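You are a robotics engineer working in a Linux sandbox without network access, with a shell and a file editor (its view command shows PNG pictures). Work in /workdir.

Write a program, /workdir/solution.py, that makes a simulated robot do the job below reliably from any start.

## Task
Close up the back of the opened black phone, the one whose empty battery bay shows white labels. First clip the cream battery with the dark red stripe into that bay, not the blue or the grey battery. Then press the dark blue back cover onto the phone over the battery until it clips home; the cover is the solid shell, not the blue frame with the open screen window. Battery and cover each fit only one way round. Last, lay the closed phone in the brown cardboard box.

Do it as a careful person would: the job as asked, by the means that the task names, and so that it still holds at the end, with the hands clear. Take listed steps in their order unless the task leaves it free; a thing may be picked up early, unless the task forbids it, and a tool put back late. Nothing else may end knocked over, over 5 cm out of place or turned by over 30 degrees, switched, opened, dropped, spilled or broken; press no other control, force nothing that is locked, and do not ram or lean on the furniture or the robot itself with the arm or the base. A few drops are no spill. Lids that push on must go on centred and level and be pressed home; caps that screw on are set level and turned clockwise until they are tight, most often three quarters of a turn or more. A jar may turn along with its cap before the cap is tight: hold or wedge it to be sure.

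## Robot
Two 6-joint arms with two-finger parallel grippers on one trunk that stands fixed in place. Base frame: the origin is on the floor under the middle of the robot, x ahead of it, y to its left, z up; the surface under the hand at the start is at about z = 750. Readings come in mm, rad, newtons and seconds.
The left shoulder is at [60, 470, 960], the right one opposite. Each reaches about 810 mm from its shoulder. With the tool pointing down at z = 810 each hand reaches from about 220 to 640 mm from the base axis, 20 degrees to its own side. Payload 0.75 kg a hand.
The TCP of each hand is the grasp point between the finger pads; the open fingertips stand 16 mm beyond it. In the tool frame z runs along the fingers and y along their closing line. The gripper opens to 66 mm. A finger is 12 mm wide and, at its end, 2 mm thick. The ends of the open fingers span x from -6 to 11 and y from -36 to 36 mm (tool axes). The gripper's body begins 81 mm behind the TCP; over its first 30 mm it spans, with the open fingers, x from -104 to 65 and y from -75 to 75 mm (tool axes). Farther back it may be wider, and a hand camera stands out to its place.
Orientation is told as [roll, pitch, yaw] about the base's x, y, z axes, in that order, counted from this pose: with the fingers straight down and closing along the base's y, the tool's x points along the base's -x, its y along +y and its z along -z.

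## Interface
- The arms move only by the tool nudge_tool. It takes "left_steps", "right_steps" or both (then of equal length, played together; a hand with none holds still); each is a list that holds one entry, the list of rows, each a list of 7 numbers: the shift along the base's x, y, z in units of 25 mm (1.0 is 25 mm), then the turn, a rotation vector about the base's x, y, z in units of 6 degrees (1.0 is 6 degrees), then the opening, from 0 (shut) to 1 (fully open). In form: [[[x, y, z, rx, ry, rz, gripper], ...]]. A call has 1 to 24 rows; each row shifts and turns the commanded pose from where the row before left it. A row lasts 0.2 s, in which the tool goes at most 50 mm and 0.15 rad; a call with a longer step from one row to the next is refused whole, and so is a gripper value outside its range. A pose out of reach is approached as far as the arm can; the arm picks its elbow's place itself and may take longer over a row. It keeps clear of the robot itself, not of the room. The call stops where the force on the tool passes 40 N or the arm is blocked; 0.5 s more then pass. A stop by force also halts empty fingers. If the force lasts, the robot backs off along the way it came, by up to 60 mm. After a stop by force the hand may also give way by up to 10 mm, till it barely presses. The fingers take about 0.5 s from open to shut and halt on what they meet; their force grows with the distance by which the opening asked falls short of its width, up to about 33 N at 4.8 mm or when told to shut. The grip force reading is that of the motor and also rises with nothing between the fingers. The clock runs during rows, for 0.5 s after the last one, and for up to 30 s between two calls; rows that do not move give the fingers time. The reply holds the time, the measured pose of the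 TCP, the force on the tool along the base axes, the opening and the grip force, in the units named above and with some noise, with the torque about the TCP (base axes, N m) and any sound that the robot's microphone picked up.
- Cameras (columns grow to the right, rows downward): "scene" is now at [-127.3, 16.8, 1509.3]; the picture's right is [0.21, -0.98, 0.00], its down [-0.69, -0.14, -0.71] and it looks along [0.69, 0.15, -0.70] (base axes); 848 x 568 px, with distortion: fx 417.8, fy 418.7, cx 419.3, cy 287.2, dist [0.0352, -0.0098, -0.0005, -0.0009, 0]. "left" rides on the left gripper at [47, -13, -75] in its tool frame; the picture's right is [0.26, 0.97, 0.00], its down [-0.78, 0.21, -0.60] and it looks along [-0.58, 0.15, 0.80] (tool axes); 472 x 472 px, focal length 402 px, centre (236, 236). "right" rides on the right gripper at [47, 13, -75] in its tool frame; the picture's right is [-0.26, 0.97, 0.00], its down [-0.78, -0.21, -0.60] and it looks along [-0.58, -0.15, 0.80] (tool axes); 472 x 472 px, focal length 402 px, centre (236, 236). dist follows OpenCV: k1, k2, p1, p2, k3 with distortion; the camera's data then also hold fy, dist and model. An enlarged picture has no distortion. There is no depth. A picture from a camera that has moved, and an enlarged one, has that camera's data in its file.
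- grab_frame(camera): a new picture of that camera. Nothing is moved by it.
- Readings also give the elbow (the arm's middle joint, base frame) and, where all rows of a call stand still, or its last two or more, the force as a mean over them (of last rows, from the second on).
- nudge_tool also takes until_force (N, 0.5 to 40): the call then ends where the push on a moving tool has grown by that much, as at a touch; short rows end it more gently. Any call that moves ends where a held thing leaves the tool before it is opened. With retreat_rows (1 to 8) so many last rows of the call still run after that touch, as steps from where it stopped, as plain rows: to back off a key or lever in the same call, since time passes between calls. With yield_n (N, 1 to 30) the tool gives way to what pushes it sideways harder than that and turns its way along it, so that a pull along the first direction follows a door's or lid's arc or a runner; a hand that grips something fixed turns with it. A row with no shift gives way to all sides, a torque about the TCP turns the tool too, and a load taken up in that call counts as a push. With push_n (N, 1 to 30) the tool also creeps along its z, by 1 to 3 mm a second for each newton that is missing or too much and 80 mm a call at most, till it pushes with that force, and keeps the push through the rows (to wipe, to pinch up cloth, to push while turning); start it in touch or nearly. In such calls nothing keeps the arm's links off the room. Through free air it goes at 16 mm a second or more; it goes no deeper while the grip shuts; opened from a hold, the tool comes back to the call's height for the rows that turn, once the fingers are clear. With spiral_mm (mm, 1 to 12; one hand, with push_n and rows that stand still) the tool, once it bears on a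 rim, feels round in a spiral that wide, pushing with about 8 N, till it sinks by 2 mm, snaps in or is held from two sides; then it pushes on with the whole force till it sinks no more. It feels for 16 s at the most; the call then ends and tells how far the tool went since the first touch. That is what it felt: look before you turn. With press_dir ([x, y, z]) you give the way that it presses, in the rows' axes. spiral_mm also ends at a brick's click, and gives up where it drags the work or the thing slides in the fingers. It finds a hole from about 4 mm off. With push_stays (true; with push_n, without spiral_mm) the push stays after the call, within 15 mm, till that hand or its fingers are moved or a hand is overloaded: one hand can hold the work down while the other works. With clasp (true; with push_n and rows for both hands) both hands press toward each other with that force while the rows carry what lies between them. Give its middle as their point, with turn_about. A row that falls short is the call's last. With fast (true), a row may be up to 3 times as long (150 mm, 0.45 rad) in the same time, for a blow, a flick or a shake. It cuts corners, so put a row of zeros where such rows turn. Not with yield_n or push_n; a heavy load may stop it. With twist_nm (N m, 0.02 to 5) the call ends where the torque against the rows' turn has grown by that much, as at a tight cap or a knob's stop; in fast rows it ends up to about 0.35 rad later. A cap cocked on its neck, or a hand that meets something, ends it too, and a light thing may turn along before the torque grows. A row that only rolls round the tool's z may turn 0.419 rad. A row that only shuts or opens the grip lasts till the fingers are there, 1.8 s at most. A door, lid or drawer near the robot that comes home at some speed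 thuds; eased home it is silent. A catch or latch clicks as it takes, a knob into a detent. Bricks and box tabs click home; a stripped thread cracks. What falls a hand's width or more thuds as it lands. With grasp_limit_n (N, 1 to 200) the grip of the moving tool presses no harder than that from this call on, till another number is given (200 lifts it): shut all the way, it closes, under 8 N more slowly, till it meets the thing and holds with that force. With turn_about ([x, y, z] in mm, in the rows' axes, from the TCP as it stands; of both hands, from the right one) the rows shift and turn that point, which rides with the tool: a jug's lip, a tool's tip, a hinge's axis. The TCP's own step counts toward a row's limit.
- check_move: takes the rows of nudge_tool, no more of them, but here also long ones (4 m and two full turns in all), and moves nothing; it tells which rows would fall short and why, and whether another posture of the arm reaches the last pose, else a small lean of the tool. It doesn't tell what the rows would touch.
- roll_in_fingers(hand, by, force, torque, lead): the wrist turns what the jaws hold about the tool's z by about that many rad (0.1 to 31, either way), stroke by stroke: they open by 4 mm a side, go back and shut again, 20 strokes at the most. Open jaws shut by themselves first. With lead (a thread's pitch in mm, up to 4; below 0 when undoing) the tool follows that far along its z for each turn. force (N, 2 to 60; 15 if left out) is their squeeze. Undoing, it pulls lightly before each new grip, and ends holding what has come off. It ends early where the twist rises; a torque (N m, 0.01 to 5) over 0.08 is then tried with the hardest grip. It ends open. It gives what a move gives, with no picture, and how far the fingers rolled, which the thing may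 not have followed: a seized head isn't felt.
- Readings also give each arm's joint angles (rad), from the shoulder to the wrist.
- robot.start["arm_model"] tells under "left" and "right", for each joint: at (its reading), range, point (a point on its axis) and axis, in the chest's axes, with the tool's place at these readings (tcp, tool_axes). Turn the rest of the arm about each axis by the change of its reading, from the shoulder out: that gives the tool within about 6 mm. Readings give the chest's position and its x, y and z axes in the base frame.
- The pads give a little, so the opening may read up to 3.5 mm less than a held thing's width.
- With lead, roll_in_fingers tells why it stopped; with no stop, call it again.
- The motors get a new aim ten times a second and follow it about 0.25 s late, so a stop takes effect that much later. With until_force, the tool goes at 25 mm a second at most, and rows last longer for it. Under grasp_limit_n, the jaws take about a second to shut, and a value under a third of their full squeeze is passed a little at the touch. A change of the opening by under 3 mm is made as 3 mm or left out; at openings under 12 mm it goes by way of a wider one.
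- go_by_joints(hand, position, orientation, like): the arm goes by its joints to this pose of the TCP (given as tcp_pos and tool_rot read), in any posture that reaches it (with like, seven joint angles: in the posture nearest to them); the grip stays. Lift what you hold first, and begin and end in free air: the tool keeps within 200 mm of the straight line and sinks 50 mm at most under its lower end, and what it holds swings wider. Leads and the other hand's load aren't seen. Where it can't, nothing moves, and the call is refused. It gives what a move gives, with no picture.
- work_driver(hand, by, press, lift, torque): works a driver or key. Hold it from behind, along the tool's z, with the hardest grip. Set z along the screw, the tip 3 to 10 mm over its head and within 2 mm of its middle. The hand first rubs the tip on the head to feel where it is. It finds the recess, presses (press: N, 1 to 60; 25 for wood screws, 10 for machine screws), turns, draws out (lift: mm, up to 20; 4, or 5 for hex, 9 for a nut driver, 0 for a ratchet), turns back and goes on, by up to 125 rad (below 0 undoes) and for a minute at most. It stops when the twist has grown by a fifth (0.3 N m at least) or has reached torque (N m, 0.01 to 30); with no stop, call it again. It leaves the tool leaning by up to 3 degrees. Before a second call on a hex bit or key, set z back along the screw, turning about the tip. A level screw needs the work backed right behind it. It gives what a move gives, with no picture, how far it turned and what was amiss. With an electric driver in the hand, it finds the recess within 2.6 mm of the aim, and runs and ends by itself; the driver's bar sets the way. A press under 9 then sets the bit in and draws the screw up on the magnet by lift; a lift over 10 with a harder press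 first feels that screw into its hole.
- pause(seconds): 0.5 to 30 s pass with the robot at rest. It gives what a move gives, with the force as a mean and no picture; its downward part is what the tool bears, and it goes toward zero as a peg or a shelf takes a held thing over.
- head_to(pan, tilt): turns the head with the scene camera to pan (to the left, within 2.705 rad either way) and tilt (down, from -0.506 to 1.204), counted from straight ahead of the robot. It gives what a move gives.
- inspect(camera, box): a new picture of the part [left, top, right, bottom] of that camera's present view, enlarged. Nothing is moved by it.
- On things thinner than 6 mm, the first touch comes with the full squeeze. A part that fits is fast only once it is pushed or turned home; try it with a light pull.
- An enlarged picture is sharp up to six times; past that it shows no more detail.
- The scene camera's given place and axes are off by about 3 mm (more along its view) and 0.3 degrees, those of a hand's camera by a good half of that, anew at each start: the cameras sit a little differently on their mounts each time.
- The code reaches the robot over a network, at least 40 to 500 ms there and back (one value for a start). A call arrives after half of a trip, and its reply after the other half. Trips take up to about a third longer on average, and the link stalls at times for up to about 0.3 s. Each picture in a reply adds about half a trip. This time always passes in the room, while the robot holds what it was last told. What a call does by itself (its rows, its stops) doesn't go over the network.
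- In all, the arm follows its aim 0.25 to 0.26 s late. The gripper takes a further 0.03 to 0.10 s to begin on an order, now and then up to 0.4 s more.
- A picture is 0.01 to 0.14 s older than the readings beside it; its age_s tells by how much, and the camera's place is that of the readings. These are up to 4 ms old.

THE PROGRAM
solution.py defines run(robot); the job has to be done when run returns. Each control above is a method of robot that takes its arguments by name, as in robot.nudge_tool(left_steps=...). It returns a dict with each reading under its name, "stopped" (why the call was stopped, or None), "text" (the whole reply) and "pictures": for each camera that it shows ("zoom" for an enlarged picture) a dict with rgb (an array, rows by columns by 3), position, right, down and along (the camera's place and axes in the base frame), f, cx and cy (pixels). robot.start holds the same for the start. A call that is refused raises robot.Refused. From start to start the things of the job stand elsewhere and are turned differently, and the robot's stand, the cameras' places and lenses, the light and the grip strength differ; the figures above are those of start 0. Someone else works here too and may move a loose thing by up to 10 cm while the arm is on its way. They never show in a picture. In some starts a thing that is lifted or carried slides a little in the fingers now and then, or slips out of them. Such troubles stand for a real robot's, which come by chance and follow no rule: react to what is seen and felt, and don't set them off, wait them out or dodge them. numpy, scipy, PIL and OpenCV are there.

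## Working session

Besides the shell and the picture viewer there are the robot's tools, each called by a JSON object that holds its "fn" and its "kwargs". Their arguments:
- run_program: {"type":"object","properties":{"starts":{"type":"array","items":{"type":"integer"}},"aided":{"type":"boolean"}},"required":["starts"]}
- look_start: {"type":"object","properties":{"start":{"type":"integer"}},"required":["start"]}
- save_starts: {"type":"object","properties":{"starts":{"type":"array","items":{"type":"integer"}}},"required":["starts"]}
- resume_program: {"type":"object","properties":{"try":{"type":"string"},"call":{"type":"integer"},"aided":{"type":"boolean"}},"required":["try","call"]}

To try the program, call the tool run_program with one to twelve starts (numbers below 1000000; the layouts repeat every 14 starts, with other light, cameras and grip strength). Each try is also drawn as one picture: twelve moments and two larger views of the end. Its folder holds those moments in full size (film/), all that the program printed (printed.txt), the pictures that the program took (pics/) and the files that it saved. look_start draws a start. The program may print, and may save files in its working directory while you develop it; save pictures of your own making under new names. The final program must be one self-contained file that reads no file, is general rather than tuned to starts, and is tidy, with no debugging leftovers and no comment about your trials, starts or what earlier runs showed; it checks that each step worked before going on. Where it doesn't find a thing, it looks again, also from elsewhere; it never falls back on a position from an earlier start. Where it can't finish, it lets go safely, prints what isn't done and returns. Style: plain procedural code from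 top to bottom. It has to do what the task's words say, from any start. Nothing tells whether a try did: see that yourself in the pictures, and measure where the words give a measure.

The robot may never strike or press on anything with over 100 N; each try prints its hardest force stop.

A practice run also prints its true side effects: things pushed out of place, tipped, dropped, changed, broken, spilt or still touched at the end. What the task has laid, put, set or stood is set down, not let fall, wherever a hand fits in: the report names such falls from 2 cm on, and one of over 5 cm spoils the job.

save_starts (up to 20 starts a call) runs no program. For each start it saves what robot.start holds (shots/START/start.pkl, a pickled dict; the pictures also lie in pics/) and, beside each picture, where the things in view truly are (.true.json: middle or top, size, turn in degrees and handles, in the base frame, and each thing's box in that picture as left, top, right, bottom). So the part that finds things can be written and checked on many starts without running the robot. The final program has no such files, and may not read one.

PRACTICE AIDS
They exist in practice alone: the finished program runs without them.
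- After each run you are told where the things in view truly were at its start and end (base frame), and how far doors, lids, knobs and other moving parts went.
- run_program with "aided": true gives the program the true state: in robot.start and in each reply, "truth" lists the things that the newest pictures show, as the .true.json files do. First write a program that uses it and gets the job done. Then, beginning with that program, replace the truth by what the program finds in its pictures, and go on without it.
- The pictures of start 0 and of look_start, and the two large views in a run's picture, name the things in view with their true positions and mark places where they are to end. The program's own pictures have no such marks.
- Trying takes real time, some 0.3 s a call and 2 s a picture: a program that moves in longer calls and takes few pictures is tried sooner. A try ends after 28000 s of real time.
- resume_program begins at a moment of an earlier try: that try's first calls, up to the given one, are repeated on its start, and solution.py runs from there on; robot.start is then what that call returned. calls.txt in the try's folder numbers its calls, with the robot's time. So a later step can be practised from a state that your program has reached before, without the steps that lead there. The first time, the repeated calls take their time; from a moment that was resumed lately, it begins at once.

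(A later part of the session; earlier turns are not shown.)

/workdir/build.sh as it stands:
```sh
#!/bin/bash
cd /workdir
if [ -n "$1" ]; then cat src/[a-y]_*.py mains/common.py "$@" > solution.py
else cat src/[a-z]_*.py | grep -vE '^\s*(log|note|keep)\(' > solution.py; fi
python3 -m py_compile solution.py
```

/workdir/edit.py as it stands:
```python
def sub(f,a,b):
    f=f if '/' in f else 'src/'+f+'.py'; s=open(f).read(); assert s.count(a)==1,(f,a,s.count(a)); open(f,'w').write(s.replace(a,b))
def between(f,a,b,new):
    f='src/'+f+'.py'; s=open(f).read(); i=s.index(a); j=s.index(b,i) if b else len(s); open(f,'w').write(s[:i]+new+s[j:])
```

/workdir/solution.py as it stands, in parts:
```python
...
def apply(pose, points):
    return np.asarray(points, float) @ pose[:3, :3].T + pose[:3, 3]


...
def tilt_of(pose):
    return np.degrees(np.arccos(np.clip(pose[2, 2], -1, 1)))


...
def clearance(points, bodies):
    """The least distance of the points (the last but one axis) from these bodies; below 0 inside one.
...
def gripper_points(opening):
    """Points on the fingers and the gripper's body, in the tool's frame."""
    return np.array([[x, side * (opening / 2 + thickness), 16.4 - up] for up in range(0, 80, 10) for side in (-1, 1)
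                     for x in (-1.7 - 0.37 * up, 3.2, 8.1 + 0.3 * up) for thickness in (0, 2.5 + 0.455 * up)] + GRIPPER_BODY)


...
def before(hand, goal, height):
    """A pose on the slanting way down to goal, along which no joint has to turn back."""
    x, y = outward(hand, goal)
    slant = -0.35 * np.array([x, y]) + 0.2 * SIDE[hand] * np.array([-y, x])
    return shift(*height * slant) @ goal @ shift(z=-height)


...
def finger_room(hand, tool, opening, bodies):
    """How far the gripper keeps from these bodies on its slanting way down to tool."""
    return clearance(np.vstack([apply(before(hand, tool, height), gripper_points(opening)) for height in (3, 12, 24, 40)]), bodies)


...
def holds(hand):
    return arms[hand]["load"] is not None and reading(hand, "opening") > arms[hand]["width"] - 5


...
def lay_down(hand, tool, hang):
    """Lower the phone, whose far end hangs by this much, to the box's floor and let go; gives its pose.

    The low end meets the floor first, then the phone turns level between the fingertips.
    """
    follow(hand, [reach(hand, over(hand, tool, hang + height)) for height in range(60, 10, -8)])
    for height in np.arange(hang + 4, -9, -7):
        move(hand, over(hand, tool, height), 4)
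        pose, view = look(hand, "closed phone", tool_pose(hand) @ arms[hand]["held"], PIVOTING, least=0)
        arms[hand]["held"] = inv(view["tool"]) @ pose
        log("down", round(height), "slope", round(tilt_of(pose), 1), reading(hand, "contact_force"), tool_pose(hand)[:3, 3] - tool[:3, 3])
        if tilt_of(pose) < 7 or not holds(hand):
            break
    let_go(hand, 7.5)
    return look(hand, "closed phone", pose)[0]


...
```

View /workdir/tmp/a.png

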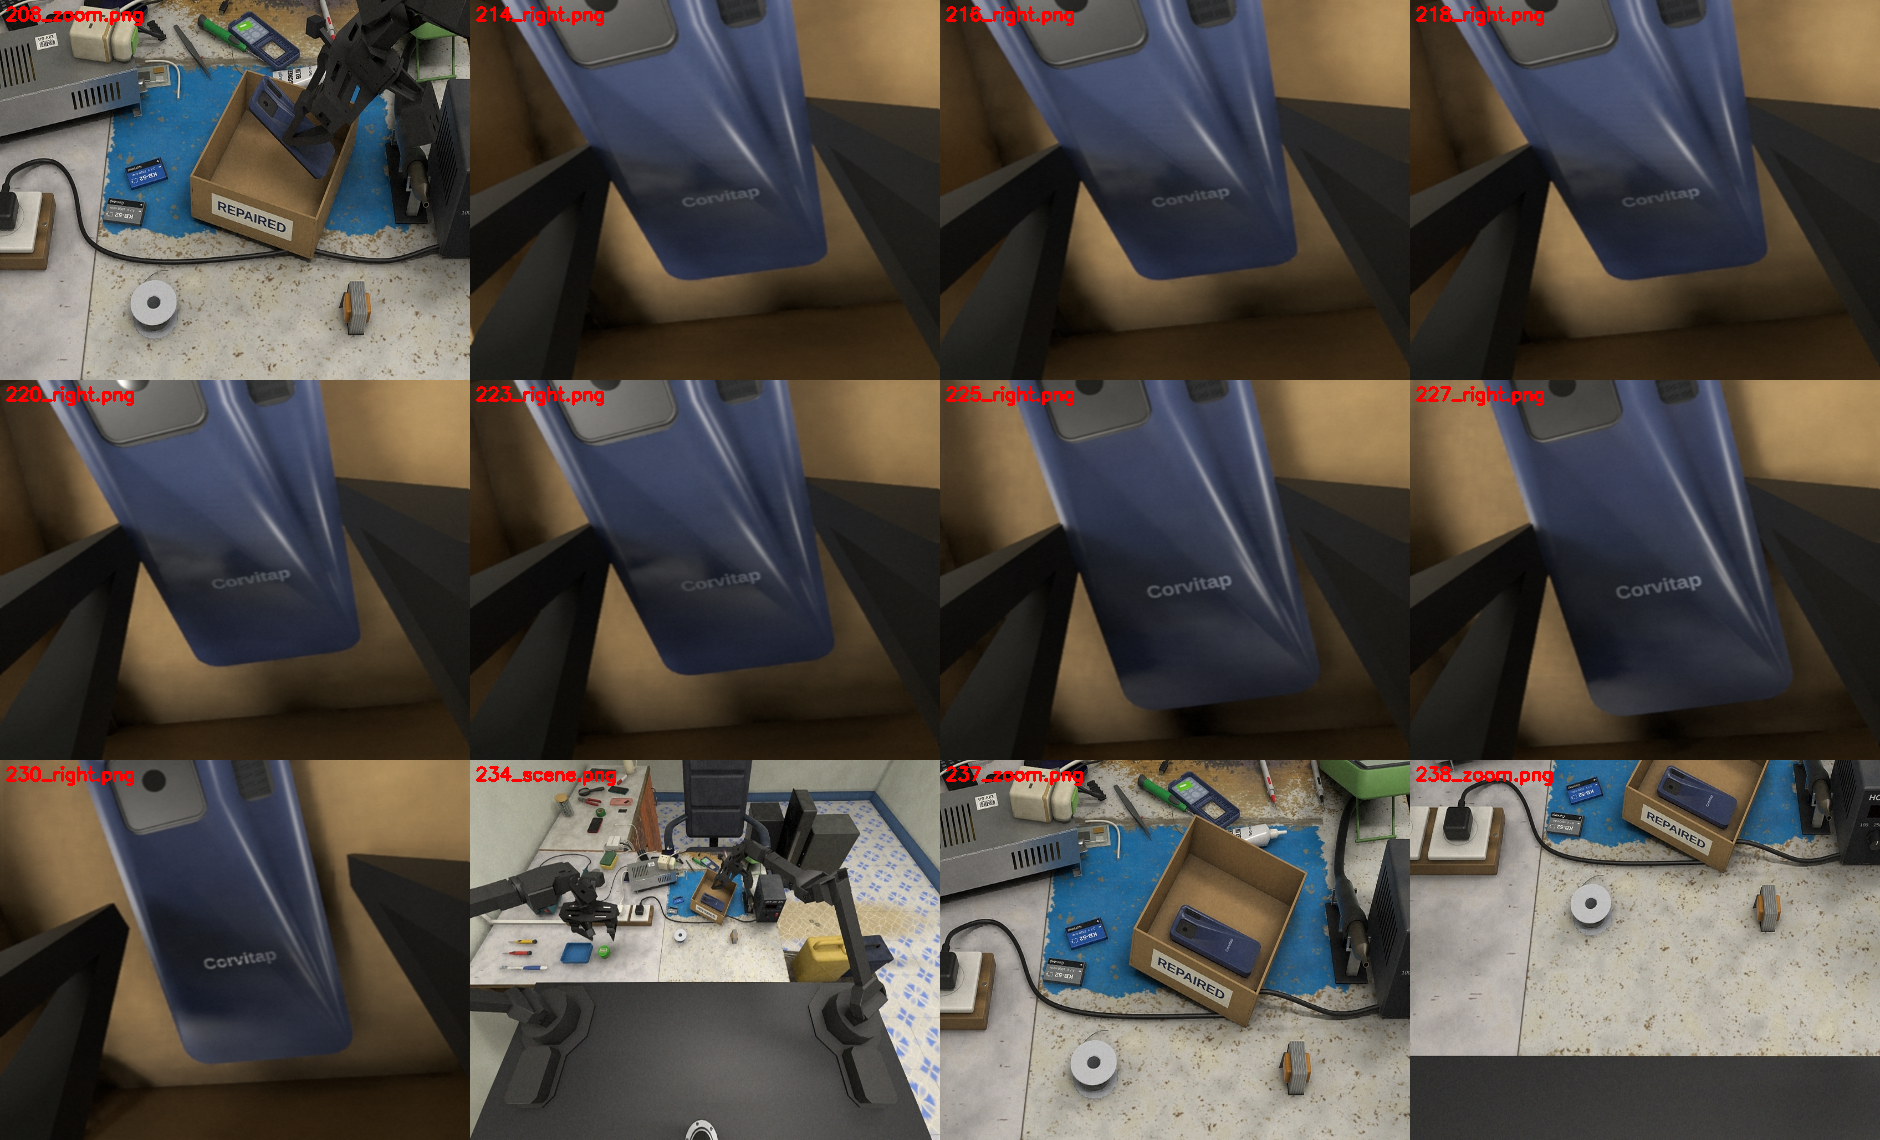

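```bash
cd /workdir && cat > /tmp/e.py <<'E'
from edit import *
sub('f_job','if tilt_of(pose) < 7 or not holds(hand):','if tilt_of(pose) < 11 or not holds(hand):')
sub('e_handling','''    return clearance(np.vstack([apply(before(hand, tool, height), gripper_points(opening)) for height in (3, 12, 24, 40)]), bodies)
''','''    points = gripper_points(opening)
    return clearance(np.vstack([apply(before(hand, tool, height), points) for height in (3, 12, 24, 40)]), bodies)
''')
E
PYTHONPATH=. python3 /tmp/e.py; ./build.sh && python3 lint.py && python3 mock.py 3 11 && cp solution.py tmp/final_ctx11a.py
```

```text
unused top: ['run']
long lines []
functions 144
3  172 elbow 0.91 lay out phone right [270 -30 760 -90] [-3.2 0. 10.4] | !! Done.
11  174 elbow 0.83 lay out phone right [280 -30 760 -90] [-3.2 0. 10.4] | !! Done.
```

{"fn": "run_program", "kwargs": {"starts": [112,113,114,115,116,117,118,119,120,121,122,123]}}

```text
start 112: the program ran to its end; ended at 365 s after 215 calls; force stops 0; side effects: none; picture: runs/071_start112/film.png
truly, at the start (base frame, mm): opened keypad phone middle [353.0, 26.0, 756.0], turned 151.0 degrees; box for repaired phones top [549.0, 42.0, 752.0], turned -176.0 degrees; cream phone battery middle [350.0, -100.0, 788.0], turned 90.0 degrees; hot air station plug middle [460.0, 350.0, 783.0], turned 90.0 degrees; hot air heat knob middle [419.0, -252.0, 808.0], turned to -0.0 degrees (shut -120.0, open 120.0); phone back cover middle [350.0, 150.0, 781.0], turned 90.0 degrees; small transformer middle [354.0, -101.0, 767.0], turned 90.0 degrees; solder wire spool middle [366.0, 150.0, 763.0], turned 90.0 degrees; hot air switch middle [424.0, -295.0, 807.0], turned to 12.0 degrees (shut 12.0, open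 -12.0); hot air station middle [495.0, -266.0, 817.0], turned -90.0 degrees; grey phone battery middle [495.0, 200.0, 753.0], turned 172.0 degrees; hot air station flex middle [463.0, 118.0, 757.0]; charging hub plug middle [460.0, 447.0, 783.0], turned 90.0 degrees; blue phone battery middle [555.0, 175.0, 753.0], turned -160.0 degrees; hot air handpiece middle [534.0, -188.0, 795.0], turned -180.0 degrees; cream socket adaptor middle [689.0, 233.0, 841.0], turned 80.0 degrees
truly, at the end (base frame, mm): opened keypad phone middle [541.0, 35.0, 759.0], turned -98.0 degrees; box for repaired phones top [548.0, 42.0, 752.0], turned -176.0 degrees; hot air switch middle [424.0, -295.0, 807.0], turned to 12.0 degrees (shut 12.0, open -12.0); hot air heat knob middle [419.0, -252.0, 808.0], turned to -0.0 degrees (shut -120.0, open 120.0); green flux lid middle [280.0, 480.0, 771.0], turned 90.0 degrees; flux jar middle [280.0, 480.0, 762.0], turned 90.0 degrees; hot air station plug middle [460.0, 350.0, 783.0], turned 90.0 degrees; solder wire spool middle [366.0, 150.0, 763.0], turned 90.0 degrees; hot air station middle [495.0, -266.0, 817.0], turned -90.0 degrees; charging hub plug middle [460.0, 447.0, 783.0], turned 90.0 degrees; small transformer middle [354.0, -100.0, 767.0], turned 90.0 degrees; parts tray middle [280.0, 600.0, 759.0], turned 90.0 degrees; grey phone battery middle [495.0, 200.0, 753.0], turned 172.0 degrees; hot air station flex middle [463.0, 118.0, 757.0]; hot air handpiece middle [534.0, -188.0, 795.0], turned -180.0 degrees; hot air cradle middle [543.0, -188.0, 780.0], turned 90.0 degrees
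truly, parts that move: hot air heat knob turns from -120 (shut) to 120 (open) degrees: -0 at the start, -0 to -0 on the way, -0 at the end; hot air switch turns from 12 (shut) to -12 (open) degrees: 12 at the start, 12 to 12 on the way, 12 at the end
Trouble while trying to lay the phone in the box: the left arm was stopped: stopped in row 7 (left hand): the held thing left the tool; the commanded pose is now the measured one
Done.

start 113: the program ran to its end; ended at 537 s after 334 calls; force stops 0; side effects: none; picture: runs/071_start113/film.png
truly, at the start (base frame, mm): opened keypad phone middle [285.0, 116.0, 756.0], turned 105.0 degrees; box for repaired phones top [615.0, 85.0, 752.0], turned 90.0 degrees; phone back cover middle [400.0, 200.0, 781.0], turned 90.0 degrees; cream phone battery middle [400.0, -50.0, 788.0], turned 90.0 degrees; solder wire spool middle [416.0, 200.0, 763.0], turned 90.0 degrees; small transformer middle [404.0, -51.0, 767.0], turned 90.0 degrees; hot air heat knob middle [469.0, -202.0, 808.0], turned to -0.0 degrees (shut -120.0, open 120.0); hot air switch middle [474.0, -245.0, 807.0], turned to 12.0 degrees (shut 12.0, open -12.0); hot air station flex middle [513.0, 168.0, 757.0]; hot air station middle [545.0, -216.0, 817.0], turned -90.0 degrees; hot air station plug middle [510.0, 400.0, 783.0], turned 90.0 degrees; grey phone battery middle [545.0, 250.0, 753.0], turned 172.0 degrees; hot air handpiece middle [584.0, -138.0, 795.0], turned -180.0 degrees
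truly, at the end (base frame, mm): opened keypad phone middle [615.0, 110.0, 759.0], turned -91.0 degrees; box for repaired phones top [614.0, 85.0, 752.0], turned 90.0 degrees; hot air switch middle [474.0, -245.0, 807.0], turned to 12.0 degrees (shut 12.0, open -12.0); green flux lid middle [330.0, 530.0, 771.0], turned 90.0 degrees; solder wire spool middle [416.0, 200.0, 763.0], turned 90.0 degrees; hot air heat knob middle [469.0, -202.0, 808.0], turned to -0.0 degrees (shut -120.0, open 120.0); flux jar middle [330.0, 530.0, 762.0], turned 90.0 degrees; hot air station plug middle [510.0, 400.0, 783.0], turned 90.0 degrees; hot air station middle [545.0, -216.0, 817.0], turned -90.0 degrees; small transformer middle [404.0, -50.0, 767.0], turned 90.0 degrees; grey phone battery middle [545.0, 250.0, 753.0], turned 172.0 degrees; hot air station flex middle [513.0, 168.0, 757.0]; parts tray middle [330.0, 650.0, 759.0], turned 90.0 degrees; blue phone battery middle [605.0, 225.0, 753.0], turned -160.0 degrees; hot air handpiece middle [584.0, -138.0, 795.0], turned -180.0 degrees; hot air cradle middle [593.0, -138.0, 780.0], turned 90.0 degrees
truly, parts that move: hot air heat knob turns from -120 (shut) to 120 (open) degrees: -0 at the start, -0 to -0 on the way, -0 at the end; hot air switch turns from 12 (shut) to -12 (open) degrees: 12 at the start, 12 to 12 on the way, 12 at the end; tweezer leg turns from 0 (shut) to 3 (open) degrees: -0 at the start, -0 to -0 on the way, -0 at the end
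Trouble while trying to clip the battery into the phone: the fingers missed the battery
Trouble while trying to press the back cover home: the cover did not clip in
Done.

start 114: the program ran to its end; ended at 563 s after 316 calls; force stops 0; side effects: none; picture: runs/071_start114/film.png
truly, at the start (base frame, mm): opened keypad phone middle [311.0, -18.0, 756.0], turned 81.0 degrees; box for repaired phones top [557.0, -44.0, 752.0], turned -10.0 degrees; phone back cover middle [350.0, 150.0, 781.0], turned 90.0 degrees; cream phone battery middle [350.0, -100.0, 788.0], turned 90.0 degrees; solder wire spool middle [366.0, 150.0, 763.0], turned 90.0 degrees; small transformer middle [354.0, -101.0, 767.0], turned 90.0 degrees; hot air heat knob middle [419.0, -252.0, 808.0], turned to -0.0 degrees (shut -120.0, open 120.0); hot air station flex middle [463.0, 118.0, 757.0]; hot air switch middle [424.0, -295.0, 807.0], turned to 12.0 degrees (shut 12.0, open -12.0); hot air station middle [495.0, -266.0, 817.0], turned -90.0 degrees; grey phone battery middle [495.0, 200.0, 753.0], turned 172.0 degrees; hot air handpiece middle [534.0, -188.0, 795.0], turned -180.0 degrees; hot air station plug middle [460.0, 350.0, 783.0], turned 90.0 degrees; blue phone battery middle [555.0, 175.0, 753.0], turned -160.0 degrees; hot air cradle middle [543.0, -188.0, 780.0], turned 90.0 degrees; box for repaired phones middle [557.0, -44.0, 780.0], turned -10.0 degrees
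truly, at the end (base frame, mm): opened keypad phone middle [546.0, -43.0, 759.0], turned 90.0 degrees; box for repaired phones top [556.0, -44.0, 752.0], turned -10.0 degrees; hot air switch middle [424.0, -295.0, 807.0], turned to 12.0 degrees (shut 12.0, open -12.0); green flux lid middle [280.0, 480.0, 771.0], turned 90.0 degrees; hot air heat knob middle [419.0, -252.0, 808.0], turned to -0.0 degrees (shut -120.0, open 120.0); flux jar middle [280.0, 480.0, 762.0], turned 90.0 degrees; hot air station plug middle [460.0, 350.0, 783.0], turned 90.0 degrees; solder wire spool middle [366.0, 150.0, 763.0], turned 90.0 degrees; hot air station middle [495.0, -266.0, 817.0], turned -90.0 degrees; small transformer middle [354.0, -100.0, 767.0], turned 90.0 degrees; parts tray middle [280.0, 600.0, 759.0], turned 90.0 degrees; grey phone battery middle [495.0, 200.0, 753.0], turned 172.0 degrees; hot air station flex middle [463.0, 118.0, 757.0]; hot air handpiece middle [534.0, -188.0, 795.0], turned -180.0 degrees; hot air cradle middle [543.0, -188.0, 780.0], turned 90.0 degrees; blue phone battery middle [555.0, 175.0, 753.0], turned -160.0 degrees
truly, parts that move: hot air heat knob turns from -120 (shut) to 120 (open) degrees: -0 at the start, -0 to -0 on the way, -0 at the end; hot air switch turns from 12 (shut) to -12 (open) degrees: 12 at the start, 12 to 12 on the way, 12 at the end
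Trouble while trying to clip the battery into the phone: the right arm was stopped: stopped in row 6 (right hand): the held thing left the tool; the commanded pose is now the measured one
Trouble while trying to clip the battery into the phone: the battery did not clip in
Done.

start 115: the program ran to its end; ended at 309 s after 208 calls; force stops 0; side effects: none; picture: runs/071_start115/film.png
truly, at the start (base frame, mm): opened keypad phone middle [313.0, 17.0, 756.0], turned 64.0 degrees; box for repaired phones top [581.0, -29.0, 752.0], turned 102.0 degrees; hot air heat knob middle [419.0, -252.0, 808.0], turned to -0.0 degrees (shut -120.0, open 120.0); hot air switch middle [424.0, -295.0, 807.0], turned to 12.0 degrees (shut 12.0, open -12.0); hot air station middle [495.0, -266.0, 817.0], turned -90.0 degrees; cream phone battery middle [350.0, -100.0, 788.0], turned 90.0 degrees; small transformer middle [354.0, -101.0, 767.0], turned 90.0 degrees; hot air handpiece middle [534.0, -188.0, 795.0], turned -180.0 degrees; phone back cover middle [350.0, 150.0, 781.0], turned 90.0 degrees; solder wire spool middle [366.0, 150.0, 763.0], turned 90.0 degrees; hot air cradle middle [543.0, -188.0, 780.0], turned 90.0 degrees; hot air station flex middle [463.0, 118.0, 757.0]; hot air station plug middle [460.0, 350.0, 783.0], turned 90.0 degrees; grey phone battery middle [495.0, 200.0, 753.0], turned 172.0 degrees; box for repaired phones middle [581.0, -29.0, 780.0], turned 102.0 degrees; blue phone battery middle [555.0, 175.0, 753.0], turned -160.0 degrees
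truly, at the end (base frame, mm): opened keypad phone middle [585.0, -50.0, 759.0], turned 105.0 degrees; box for repaired phones top [580.0, -29.0, 752.0], turned 102.0 degrees; hot air switch middle [424.0, -295.0, 807.0], turned to 12.0 degrees (shut 12.0, open -12.0); green flux lid middle [280.0, 480.0, 771.0], turned 90.0 degrees; hot air heat knob middle [419.0, -252.0, 808.0], turned to -0.0 degrees (shut -120.0, open 120.0); flux jar middle [280.0, 480.0, 762.0], turned 90.0 degrees; hot air station plug middle [460.0, 350.0, 783.0], turned 90.0 degrees; solder wire spool middle [366.0, 150.0, 763.0], turned 90.0 degrees; hot air station middle [495.0, -266.0, 817.0], turned -90.0 degrees; charging hub plug middle [460.0, 447.0, 783.0], turned 90.0 degrees; small transformer middle [354.0, -101.0, 767.0], turned 90.0 degrees; parts tray middle [280.0, 600.0, 759.0], turned 90.0 degrees; grey phone battery middle [495.0, 200.0, 753.0], turned 172.0 degrees; hot air station flex middle [463.0, 118.0, 757.0]; hot air handpiece middle [534.0, -188.0, 795.0], turned -180.0 degrees; hot air cradle middle [543.0, -188.0, 780.0], turned 90.0 degrees
truly, parts that move: hot air heat knob turns from -120 (shut) to 120 (open) degrees: -0 at the start, -0 to -0 on the way, -0 at the end; hot air switch turns from 12 (shut) to -12 (open) degrees: 12 at the start, 12 to 12 on the way, 12 at the end
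Done.

start 116: the program ran to its end; ended at 326 s after 191 calls; force stops 0; side effects: none; picture: runs/071_start116/film.png
truly, at the start (base frame, mm): opened keypad phone middle [313.0, 2.0, 756.0], turned 72.0 degrees; box for repaired phones top [520.0, -27.0, 758.0], turned 76.0 degrees; phone back cover middle [350.0, 150.0, 781.0], turned 90.0 degrees; solder wire spool middle [366.0, 150.0, 763.0], turned 90.0 degrees; hot air station flex middle [462.0, 116.0, 758.0]; cream phone battery middle [350.0, -100.0, 788.0], turned 90.0 degrees; grey phone battery middle [495.0, 200.0, 753.0], turned 172.0 degrees; small transformer middle [354.0, -101.0, 767.0], turned 90.0 degrees; hot air station plug middle [460.0, 350.0, 783.0], turned 90.0 degrees; blue phone battery middle [555.0, 175.0, 753.0], turned -160.0 degrees; box for repaired phones middle [522.0, -28.0, 785.0], turned 76.0 degrees; hot air heat knob middle [419.0, -252.0, 808.0], turned to -0.0 degrees (shut -120.0, open 120.0); hot air switch middle [424.0, -295.0, 807.0], turned to 12.0 degrees (shut 12.0, open -12.0); hot air station middle [495.0, -266.0, 817.0], turned -90.0 degrees; charging hub plug middle [460.0, 447.0, 783.0], turned 90.0 degrees; hot air handpiece middle [534.0, -188.0, 795.0], turned -180.0 degrees
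truly, at the end (base frame, mm): opened keypad phone middle [521.0, -41.0, 764.0], turned -15.0 degrees; box for repaired phones top [521.0, -27.0, 758.0], turned 75.0 degrees; hot air switch middle [424.0, -295.0, 807.0], turned to 12.0 degrees (shut 12.0, open -12.0); green flux lid middle [280.0, 480.0, 771.0], turned 90.0 degrees; hot air heat knob middle [419.0, -252.0, 808.0], turned to -0.0 degrees (shut -120.0, open 120.0); flux jar middle [280.0, 480.0, 762.0], turned 90.0 degrees; hot air station plug middle [460.0, 350.0, 783.0], turned 90.0 degrees; solder wire spool middle [366.0, 150.0, 763.0], turned 90.0 degrees; charging hub plug middle [460.0, 447.0, 783.0], turned 90.0 degrees; hot air station middle [495.0, -266.0, 817.0], turned -90.0 degrees; small transformer middle [355.0, -100.0, 767.0], turned 90.0 degrees; parts tray middle [280.0, 600.0, 759.0], turned 90.0 degrees; grey phone battery middle [495.0, 200.0, 753.0], turned 172.0 degrees; hot air station flex middle [463.0, 117.0, 759.0]; hot air handpiece middle [534.0, -188.0, 795.0], turned -180.0 degrees; hot air cradle middle [543.0, -188.0, 780.0], turned 90.0 degrees
truly, parts that move: hot air heat knob turns from -120 (shut) to 120 (open) degrees: -0 at the start, -0 to -0 on the way, -0 at the end; hot air switch turns from 12 (shut) to -12 (open) degrees: 12 at the start, 12 to 12 on the way, 12 at the end
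Done.

start 117: the program ran to its end; ended at 1097 s after 621 calls; force stops 0; side effects: none; picture: runs/071_start117/film.png
truly, at the start (base frame, mm): opened keypad phone middle [358.0, -4.0, 756.0], turned 58.0 degrees; box for repaired phones top [532.0, -66.0, 752.0], turned 85.0 degrees; hot air heat knob middle [419.0, -302.0, 808.0], turned to -0.0 degrees (shut -120.0, open 120.0); hot air station middle [495.0, -316.0, 817.0], turned -90.0 degrees; hot air switch middle [424.0, -345.0, 807.0], turned to 12.0 degrees (shut 12.0, open -12.0); phone back cover middle [350.0, 100.0, 781.0], turned 90.0 degrees; cream phone battery middle [350.0, -150.0, 788.0], turned 90.0 degrees; solder wire spool middle [366.0, 100.0, 763.0], turned 90.0 degrees; hot air handpiece middle [534.0, -238.0, 795.0], turned -180.0 degrees; small transformer middle [354.0, -151.0, 767.0], turned 90.0 degrees; hot air cradle middle [543.0, -238.0, 780.0], turned 90.0 degrees; hot air station flex middle [463.0, 68.0, 757.0]; grey phone battery middle [495.0, 150.0, 753.0], turned 172.0 degrees; hot air station plug middle [460.0, 300.0, 783.0], turned 90.0 degrees; box for repaired phones middle [532.0, -66.0, 780.0], turned 85.0 degrees; blue phone battery middle [555.0, 125.0, 753.0], turned -160.0 degrees
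truly, at the end (base frame, mm): opened keypad phone middle [541.0, -94.0, 759.0], turned 81.0 degrees; box for repaired phones top [532.0, -66.0, 752.0], turned 85.0 degrees; green flux lid middle [280.0, 430.0, 771.0], turned 90.0 degrees; hot air heat knob middle [403.0, -328.0, 808.0], turned to 0.0 degrees (shut -120.0, open 120.0); flux jar middle [280.0, 430.0, 762.0], turned 90.0 degrees; hot air switch middle [416.0, -369.0, 807.0], turned to 12.0 degrees (shut 12.0, open -12.0); hot air station middle [480.0, -328.0, 817.0], turned -80.0 degrees; hot air station plug middle [460.0, 300.0, 783.0], turned 90.0 degrees; charging hub plug middle [460.0, 397.0, 783.0], turned 90.0 degrees; small transformer middle [354.0, -150.0, 767.0], turned 90.0 degrees; parts tray middle [280.0, 550.0, 759.0], turned 90.0 degrees; black phone charger middle [460.0, 494.0, 792.0], turned 90.0 degrees; solder wire spool middle [366.0, 100.0, 763.0], turned 90.0 degrees; hot air handpiece middle [534.0, -238.0, 795.0], turned -180.0 degrees; hot air cradle middle [543.0, -238.0, 780.0], turned 90.0 degrees; grey phone battery middle [495.0, 150.0, 753.0], turned 172.0 degrees
truly, parts that move: hot air heat knob turns from -120 (shut) to 120 (open) degrees: -0 at the start, -0 to -0 on the way, 0 at the end; hot air switch turns from 12 (shut) to -12 (open) degrees: 12 at the start, 12 to 12 on the way, 12 at the end; meter stand turns from 74 (shut) to 0 (open) degrees: 0 at the start, 0 to 0 on the way, 0 at the end
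Trouble while trying to clip the battery into the phone: the right arm was stopped: stopped in row 9 (right hand): the held thing left the tool; the commanded pose is now the measured one
Trouble while trying to clip the battery into the phone: the battery and the phone still lie awkwardly
Trouble while trying to press the back cover home: the left arm was stopped: stopped in row 5 (left hand): the held thing left the tool; the commanded pose is now the measured one
Trouble while trying to press the back cover home: the cover is nowhere to be seen
Trouble while trying to lay the phone in the box: the right arm was stopped: stopped in row 10 (right hand): the held thing left the tool; the commanded pose is now the measured one
Done.

start 118: the program ran to its end; ended at 343 s after 199 calls; force stops 0; side effects: none; picture: runs/071_start118/film.png
truly, at the start (base frame, mm): opened keypad phone middle [278.0, 25.0, 756.0], turned -129.0 degrees; box for repaired phones top [575.0, -22.0, 752.0], turned -77.0 degrees; cream phone battery middle [350.0, -100.0, 788.0], turned 90.0 degrees; small transformer middle [354.0, -101.0, 767.0], turned 90.0 degrees; phone back cover middle [350.0, 150.0, 781.0], turned 90.0 degrees; hot air heat knob middle [419.0, -252.0, 808.0], turned to -0.0 degrees (shut -120.0, open 120.0); solder wire spool middle [366.0, 150.0, 763.0], turned 90.0 degrees; hot air switch middle [424.0, -295.0, 807.0], turned to 12.0 degrees (shut 12.0, open -12.0); hot air station middle [495.0, -266.0, 817.0], turned -90.0 degrees; hot air station flex middle [463.0, 118.0, 757.0]; hot air handpiece middle [534.0, -188.0, 795.0], turned -180.0 degrees; grey phone battery middle [495.0, 200.0, 753.0], turned 172.0 degrees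; hot air cradle middle [543.0, -188.0, 780.0], turned 90.0 degrees; box for repaired phones middle [575.0, -22.0, 780.0], turned -77.0 degrees; hot air station plug middle [460.0, 350.0, 783.0], turned 90.0 degrees; blue phone battery middle [555.0, 175.0, 753.0], turned -160.0 degrees
truly, at the end (base frame, mm): opened keypad phone middle [574.0, -38.0, 759.0], turned 106.0 degrees; box for repaired phones top [574.0, -22.0, 752.0], turned -77.0 degrees; hot air switch middle [424.0, -295.0, 807.0], turned to 12.0 degrees (shut 12.0, open -12.0); hot air heat knob middle [419.0, -252.0, 808.0], turned to -0.0 degrees (shut -120.0, open 120.0); green flux lid middle [280.0, 480.0, 771.0], turned 90.0 degrees; flux jar middle [280.0, 480.0, 762.0], turned 90.0 degrees; hot air station plug middle [460.0, 350.0, 783.0], turned 90.0 degrees; solder wire spool middle [366.0, 150.0, 763.0], turned 90.0 degrees; hot air station middle [495.0, -266.0, 817.0], turned -90.0 degrees; small transformer middle [354.0, -101.0, 767.0], turned 90.0 degrees; parts tray middle [280.0, 600.0, 759.0], turned 90.0 degrees; grey phone battery middle [495.0, 200.0, 753.0], turned 172.0 degrees; hot air station flex middle [463.0, 118.0, 757.0]; hot air handpiece middle [534.0, -188.0, 795.0], turned -180.0 degrees; hot air cradle middle [543.0, -188.0, 780.0], turned 90.0 degrees; blue phone battery middle [555.0, 175.0, 753.0], turned -160.0 degrees
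truly, parts that move: hot air heat knob turns from -120 (shut) to 120 (open) degrees: -0 at the start, -0 to -0 on the way, -0 at the end; hot air switch turns from 12 (shut) to -12 (open) degrees: 12 at the start, 12 to 12 on the way, 12 at the end
Done.

start 119: the program ran to its end; ended at 336 s after 202 calls; force stops 0; side effects: none; picture: runs/071_start119/film.png
truly, at the start (base frame, mm): opened keypad phone middle [319.0, 0.0, 756.0], turned -130.0 degrees; box for repaired phones top [554.0, 12.0, 752.0], turned -3.0 degrees; phone back cover middle [350.0, 150.0, 781.0], turned 90.0 degrees; cream phone battery middle [350.0, -100.0, 788.0], turned 90.0 degrees; solder wire spool middle [365.0, 150.0, 763.0], turned 90.0 degrees; small transformer middle [355.0, -100.0, 767.0], turned 90.0 degrees; hot air heat knob middle [419.0, -252.0, 808.0], turned to -0.0 degrees (shut -120.0, open 120.0); hot air station flex middle [463.0, 118.0, 757.0]; hot air switch middle [424.0, -295.0, 807.0], turned to 12.0 degrees (shut 12.0, open -12.0); hot air station middle [495.0, -266.0, 817.0], turned -90.0 degrees; grey phone battery middle [495.0, 200.0, 753.0], turned 172.0 degrees; hot air handpiece middle [534.0, -188.0, 795.0], turned -180.0 degrees; hot air station plug middle [460.0, 350.0, 783.0], turned 90.0 degrees; blue phone battery middle [555.0, 175.0, 753.0], turned -160.0 degrees; box for repaired phones middle [554.0, 12.0, 780.0], turned -3.0 degrees; hot air cradle middle [543.0, -188.0, 780.0], turned 90.0 degrees
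truly, at the end (base frame, mm): opened keypad phone middle [545.0, 9.0, 759.0], turned -100.0 degrees; box for repaired phones top [553.0, 13.0, 752.0], turned -3.0 degrees; hot air switch middle [424.0, -295.0, 807.0], turned to 12.0 degrees (shut 12.0, open -12.0); hot air heat knob middle [419.0, -252.0, 808.0], turned to -0.0 degrees (shut -120.0, open 120.0); green flux lid middle [280.0, 480.0, 771.0], turned 90.0 degrees; flux jar middle [280.0, 480.0, 762.0], turned 90.0 degrees; hot air station plug middle [460.0, 350.0, 783.0], turned 90.0 degrees; hot air station middle [495.0, -266.0, 817.0], turned -90.0 degrees; solder wire spool middle [365.0, 150.0, 763.0], turned 90.0 degrees; charging hub plug middle [460.0, 447.0, 783.0], turned 90.0 degrees; small transformer middle [355.0, -100.0, 767.0], turned 90.0 degrees; black phone charger middle [460.0, 544.0, 792.0], turned 90.0 degrees; parts tray middle [280.0, 600.0, 759.0], turned 90.0 degrees; grey phone battery middle [495.0, 200.0, 753.0], turned 172.0 degrees; hot air station flex middle [463.0, 118.0, 757.0]; hot air handpiece middle [534.0, -188.0, 795.0], turned -180.0 degrees
truly, parts that move: hot air heat knob turns from -120 (shut) to 120 (open) degrees: -0 at the start, -0 to -0 on the way, -0 at the end; hot air switch turns from 12 (shut) to -12 (open) degrees: 12 at the start, 12 to 12 on the way, 12 at the end
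Done.

start 120: the program ran to its end; ended at 353 s after 196 calls; force stops 0; side effects: none; picture: runs/071_start120/film.png
truly, at the start (base frame, mm): opened keypad phone middle [268.0, -12.0, 756.0], turned 107.0 degrees; box for repaired phones top [574.0, -39.0, 752.0], turned 174.0 degrees; phone back cover middle [350.0, 100.0, 781.0], turned 90.0 degrees; cream phone battery middle [350.0, -150.0, 788.0], turned 90.0 degrees; hot air heat knob middle [419.0, -302.0, 808.0], turned to -0.0 degrees (shut -120.0, open 120.0); solder wire spool middle [366.0, 100.0, 763.0], turned 90.0 degrees; small transformer middle [355.0, -150.0, 767.0], turned 90.0 degrees; hot air station middle [495.0, -316.0, 817.0], turned -90.0 degrees; hot air switch middle [424.0, -345.0, 807.0], turned to 12.0 degrees (shut 12.0, open -12.0); hot air station flex middle [463.0, 68.0, 757.0]; hot air handpiece middle [534.0, -238.0, 795.0], turned -180.0 degrees; grey phone battery middle [495.0, 150.0, 753.0], turned 172.0 degrees; hot air cradle middle [543.0, -238.0, 780.0], turned 90.0 degrees; hot air station plug middle [460.0, 300.0, 783.0], turned 90.0 degrees; blue phone battery middle [555.0, 125.0, 753.0], turned -160.0 degrees; box for repaired phones middle [574.0, -39.0, 780.0], turned 174.0 degrees
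truly, at the end (base frame, mm): opened keypad phone middle [556.0, -28.0, 759.0], turned 97.0 degrees; box for repaired phones top [573.0, -39.0, 752.0], turned 174.0 degrees; green flux lid middle [280.0, 430.0, 771.0], turned 90.0 degrees; hot air heat knob middle [419.0, -302.0, 808.0], turned to -0.0 degrees (shut -120.0, open 120.0); flux jar middle [280.0, 430.0, 762.0], turned 90.0 degrees; hot air switch middle [424.0, -345.0, 807.0], turned to 12.0 degrees (shut 12.0, open -12.0); hot air station plug middle [460.0, 300.0, 783.0], turned 90.0 degrees; charging hub plug middle [460.0, 397.0, 783.0], turned 90.0 degrees; small transformer middle [355.0, -150.0, 767.0], turned 90.0 degrees; hot air station middle [495.0, -316.0, 817.0], turned -90.0 degrees; parts tray middle [280.0, 550.0, 759.0], turned 90.0 degrees; black phone charger middle [460.0, 494.0, 792.0], turned 90.0 degrees; solder wire spool middle [366.0, 100.0, 763.0], turned 90.0 degrees; hot air handpiece middle [534.0, -238.0, 795.0], turned -180.0 degrees; hot air cradle middle [543.0, -238.0, 780.0], turned 90.0 degrees; grey phone battery middle [495.0, 150.0, 753.0], turned 172.0 degrees
truly, parts that move: hot air heat knob turns from -120 (shut) to 120 (open) degrees: -0 at the start, -0 to -0 on the way, -0 at the end; hot air switch turns from 12 (shut) to -12 (open) degrees: 12 at the start, 12 to 12 on the way, 12 at the end
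Done.

start 121: the program ran to its end; ended at 307 s after 196 calls; force stops 0; side effects: none; picture: runs/071_start121/film.png
truly, at the start (base frame, mm): opened keypad phone middle [287.0, 9.0, 756.0], turned -37.0 degrees; box for repaired phones top [557.0, -8.0, 752.0], turned -63.0 degrees; cream phone battery middle [350.0, -100.0, 788.0], turned 90.0 degrees; phone back cover middle [350.0, 150.0, 781.0], turned 90.0 degrees; small transformer middle [354.0, -101.0, 767.0], turned 90.0 degrees; solder wire spool middle [366.0, 150.0, 763.0], turned 90.0 degrees; hot air heat knob middle [419.0, -252.0, 808.0], turned to -0.0 degrees (shut -120.0, open 120.0); hot air switch middle [424.0, -295.0, 807.0], turned to 12.0 degrees (shut 12.0, open -12.0); hot air station flex middle [463.0, 118.0, 757.0]; hot air station middle [495.0, -266.0, 817.0], turned -90.0 degrees; grey phone battery middle [495.0, 200.0, 753.0], turned 172.0 degrees; hot air handpiece middle [534.0, -188.0, 795.0], turned -180.0 degrees; hot air cradle middle [543.0, -188.0, 780.0], turned 90.0 degrees; hot air station plug middle [460.0, 350.0, 783.0], turned 90.0 degrees; blue phone battery middle [555.0, 175.0, 753.0], turned -160.0 degrees; box for repaired phones middle [557.0, -8.0, 780.0], turned -63.0 degrees
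truly, at the end (base frame, mm): opened keypad phone middle [559.0, -27.0, 759.0], turned 115.0 degrees; box for repaired phones top [556.0, -9.0, 752.0], turned -63.0 degrees; hot air switch middle [424.0, -295.0, 807.0], turned to 12.0 degrees (shut 12.0, open -12.0); hot air heat knob middle [419.0, -252.0, 808.0], turned to -0.0 degrees (shut -120.0, open 120.0); green flux lid middle [280.0, 480.0, 771.0], turned 90.0 degrees; flux jar middle [280.0, 480.0, 762.0], turned 90.0 degrees; hot air station plug middle [460.0, 350.0, 783.0], turned 90.0 degrees; solder wire spool middle [366.0, 150.0, 763.0], turned 90.0 degrees; hot air station middle [495.0, -266.0, 817.0], turned -90.0 degrees; small transformer middle [354.0, -100.0, 767.0], turned 90.0 degrees; parts tray middle [280.0, 600.0, 759.0], turned 90.0 degrees; grey phone battery middle [495.0, 200.0, 753.0], turned 172.0 degrees; hot air station flex middle [463.0, 118.0, 757.0]; hot air handpiece middle [534.0, -188.0, 795.0], turned -180.0 degrees; hot air cradle middle [543.0, -188.0, 780.0], turned 90.0 degrees; blue phone battery middle [555.0, 175.0, 753.0], turned -160.0 degrees
truly, parts that move: hot air heat knob turns from -120 (shut) to 120 (open) degrees: -0 at the start, -0 to -0 on the way, -0 at the end; hot air switch turns from 12 (shut) to -12 (open) degrees: 12 at the start, 12 to 12 on the way, 12 at the end
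Done.

start 122: the program ran to its end; ended at 318 s after 192 calls; force stops 0; side effects: none; picture: runs/071_start122/film.png
truly, at the start (base frame, mm): opened keypad phone middle [263.0, 4.0, 756.0], turned 125.0 degrees; box for repaired phones top [550.0, 38.0, 752.0], turned -180.0 degrees; phone back cover middle [350.0, 150.0, 781.0], turned 90.0 degrees; cream phone battery middle [350.0, -100.0, 788.0], turned 90.0 degrees; solder wire spool middle [366.0, 150.0, 763.0], turned 90.0 degrees; hot air station plug middle [460.0, 350.0, 783.0], turned 90.0 degrees; small transformer middle [354.0, -101.0, 767.0], turned 90.0 degrees; hot air station flex middle [463.0, 118.0, 757.0]; grey phone battery middle [495.0, 200.0, 753.0], turned 172.0 degrees; hot air heat knob middle [419.0, -252.0, 808.0], turned to -0.0 degrees (shut -120.0, open 120.0); hot air switch middle [424.0, -295.0, 807.0], turned to 12.0 degrees (shut 12.0, open -12.0); blue phone battery middle [555.0, 175.0, 753.0], turned -160.0 degrees; charging hub plug middle [460.0, 447.0, 783.0], turned 90.0 degrees; hot air station middle [495.0, -266.0, 817.0], turned -90.0 degrees; box for repaired phones middle [550.0, 38.0, 780.0], turned -180.0 degrees; cream socket adaptor middle [689.0, 233.0, 841.0], turned 80.0 degrees
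truly, at the end (base frame, mm): opened keypad phone middle [537.0, 41.0, 759.0], turned -99.0 degrees; box for repaired phones top [549.0, 38.0, 752.0], turned -180.0 degrees; hot air switch middle [424.0, -295.0, 807.0], turned to 12.0 degrees (shut 12.0, open -12.0); hot air heat knob middle [419.0, -252.0, 808.0], turned to -0.0 degrees (shut -120.0, open 120.0); green flux lid middle [280.0, 480.0, 771.0], turned 90.0 degrees; flux jar middle [280.0, 480.0, 762.0], turned 90.0 degrees; hot air station plug middle [460.0, 350.0, 783.0], turned 90.0 degrees; solder wire spool middle [366.0, 150.0, 763.0], turned 90.0 degrees; hot air station middle [495.0, -266.0, 817.0], turned -90.0 degrees; charging hub plug middle [460.0, 447.0, 783.0], turned 90.0 degrees; small transformer middle [354.0, -101.0, 767.0], turned 90.0 degrees; black phone charger middle [460.0, 544.0, 792.0], turned 90.0 degrees; parts tray middle [280.0, 600.0, 759.0], turned 90.0 degrees; grey phone battery middle [495.0, 200.0, 753.0], turned 172.0 degrees; hot air station flex middle [463.0, 118.0, 757.0]; hot air handpiece middle [534.0, -188.0, 795.0], turned -180.0 degrees
truly, parts that move: hot air heat knob turns from -120 (shut) to 120 (open) degrees: -0 at the start, -0 to -0 on the way, -0 at the end; hot air switch turns from 12 (shut) to -12 (open) degrees: 12 at the start, 12 to 12 on the way, 12 at the end
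Done.

start 123: the program ran to its end; ended at 365 s after 235 calls; force stops 0; side effects: done box was pushed out of place; picture: runs/071_start123/film.png
truly, at the start (base frame, mm): opened keypad phone middle [358.0, -21.0, 756.0], turned 92.0 degrees; box for repaired phones top [593.0, -57.0, 758.0], turned -21.0 degrees; phone back cover middle [400.0, 100.0, 781.0], turned 90.0 degrees; solder wire spool middle [416.0, 100.0, 763.0], turned 90.0 degrees; hot air station flex middle [513.0, 67.0, 758.0]; grey phone battery middle [545.0, 150.0, 753.0], turned 172.0 degrees; hot air station plug middle [510.0, 300.0, 783.0], turned 90.0 degrees; blue phone battery middle [605.0, 125.0, 753.0], turned -160.0 degrees; cream phone battery middle [400.0, -150.0, 788.0], turned 90.0 degrees; small transformer middle [404.0, -151.0, 767.0], turned 90.0 degrees; box for repaired phones middle [594.0, -57.0, 785.0], turned -21.0 degrees; charging hub plug middle [510.0, 397.0, 783.0], turned 90.0 degrees; hot air heat knob middle [469.0, -302.0, 808.0], turned to -0.0 degrees (shut -120.0, open 120.0); green flux lid middle [330.0, 430.0, 771.0], turned 90.0 degrees; hot air switch middle [474.0, -345.0, 807.0], turned to 12.0 degrees (shut 12.0, open -12.0); flux jar middle [330.0, 430.0, 762.0], turned 90.0 degrees
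truly, at the end (base frame, mm): opened keypad phone middle [586.0, -54.0, 776.0], turned -23.0 degrees; box for repaired phones top [591.0, -57.0, 769.0], turned -24.0 degrees; green flux lid middle [330.0, 430.0, 771.0], turned 90.0 degrees; flux jar middle [330.0, 430.0, 762.0], turned 90.0 degrees; hot air heat knob middle [469.0, -302.0, 808.0], turned to -0.0 degrees (shut -120.0, open 120.0); hot air switch middle [474.0, -345.0, 807.0], turned to 12.0 degrees (shut 12.0, open -12.0); small transformer middle [404.0, -151.0, 767.0], turned 90.0 degrees; hot air station plug middle [510.0, 300.0, 783.0], turned 90.0 degrees; parts tray middle [330.0, 550.0, 759.0], turned 90.0 degrees; charging hub plug middle [510.0, 397.0, 783.0], turned 90.0 degrees; hot air station middle [545.0, -316.0, 817.0], turned -90.0 degrees; solder wire spool middle [416.0, 100.0, 763.0], turned 90.0 degrees; black phone charger middle [510.0, 494.0, 792.0], turned 90.0 degrees; hot air handpiece middle [585.0, -239.0, 794.0], turned -180.0 degrees; grey phone battery middle [545.0, 150.0, 753.0], turned 172.0 degrees; hot air cradle middle [593.0, -239.0, 780.0], turned 91.0 degrees
truly, parts that move: hot air heat knob turns from -120 (shut) to 120 (open) degrees: -0 at the start, -0 to -0 on the way, -0 at the end; hot air switch turns from 12 (shut) to -12 (open) degrees: 12 at the start, 12 to 12 on the way, 12 at the end
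Trouble while trying to clip the battery into the phone: the right arm was stopped: stopped in row 4 (right hand): the held thing left the tool; the commanded pose is now the measured one
Trouble while trying to lay the phone in the box: the phone does not lie flat in the box
Done.
```

```bash
cd /workdir && ls && ls runs | tail -30 && wc -l src/* solution.py && ls runs/071_start123 runs/071_start123/film
```

```text
__pycache__
ba2.py
ba3.py
ba4.py
ba5.py
ba6.py
ba_finger.py
ba_finger2.py
ba_phone.py
build.sh
dev.py
edit.py
fric.py
fric2.py
kin.py
last.sh
lib.py
lint.py
mains
mock.py
mont.py
mt.py
pics
runs
shots
shots.py
show.sh
solution.py
src
start0
story.sh
sum.py
sum.sh
t59.py
t60.py
t_box.py
t_box2.py
t_boxz.py
t_col.py
t_cov.py
t_edge.py
t_fing.py
t_grip.py
t_lay.py
t_lean.py
t_pivot.py
t_reach.py
t_reh.py
t_reh2.py
t_reh3.py
t_res.py
t_spool.py
t_stiff.py
t_survey.py
t_survey2.py
t_sw3.py
t_sw4.py
t_sw5.py
t_swing.py
t_swing2.py
t_trunk.py
t_tum.py
tmp
tv.py
vis.py
063_start104
063_start105
063_start106
063_start107
063_start108
063_start109
063_start110
063_start111
064_start107
064_start109
065_start109
066_start109
067_start109
068_start109
069_start109
070_start107
070_start109
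070_start25
071_start112
071_start113
071_start114
071_start115
071_start116
071_start117
071_start118
071_start119
071_start120
071_start121
071_start122
071_start123
   292 src/a_motion.py
   265 src/b_vision.py
    96 src/c_room.py
   184 src/d_seeing.py
   398 src/e_handling.py
   385 src/f_job.py
    63 src/g_run.py
    13 src/z_run.py
  1672 solution.py
  3368 total
runs/071_start123:
calls.txt
film
film.png
pics
printed.txt
solution.py

runs/071_start123/film:
00_0s.png
01_22s.png
02_44s.png
03_69s.png
04_88s.png
05_114s.png
06_134s.png
07_168s.png
08_201s.png
09_252s.png
10_300s.png
11_365s.png
```

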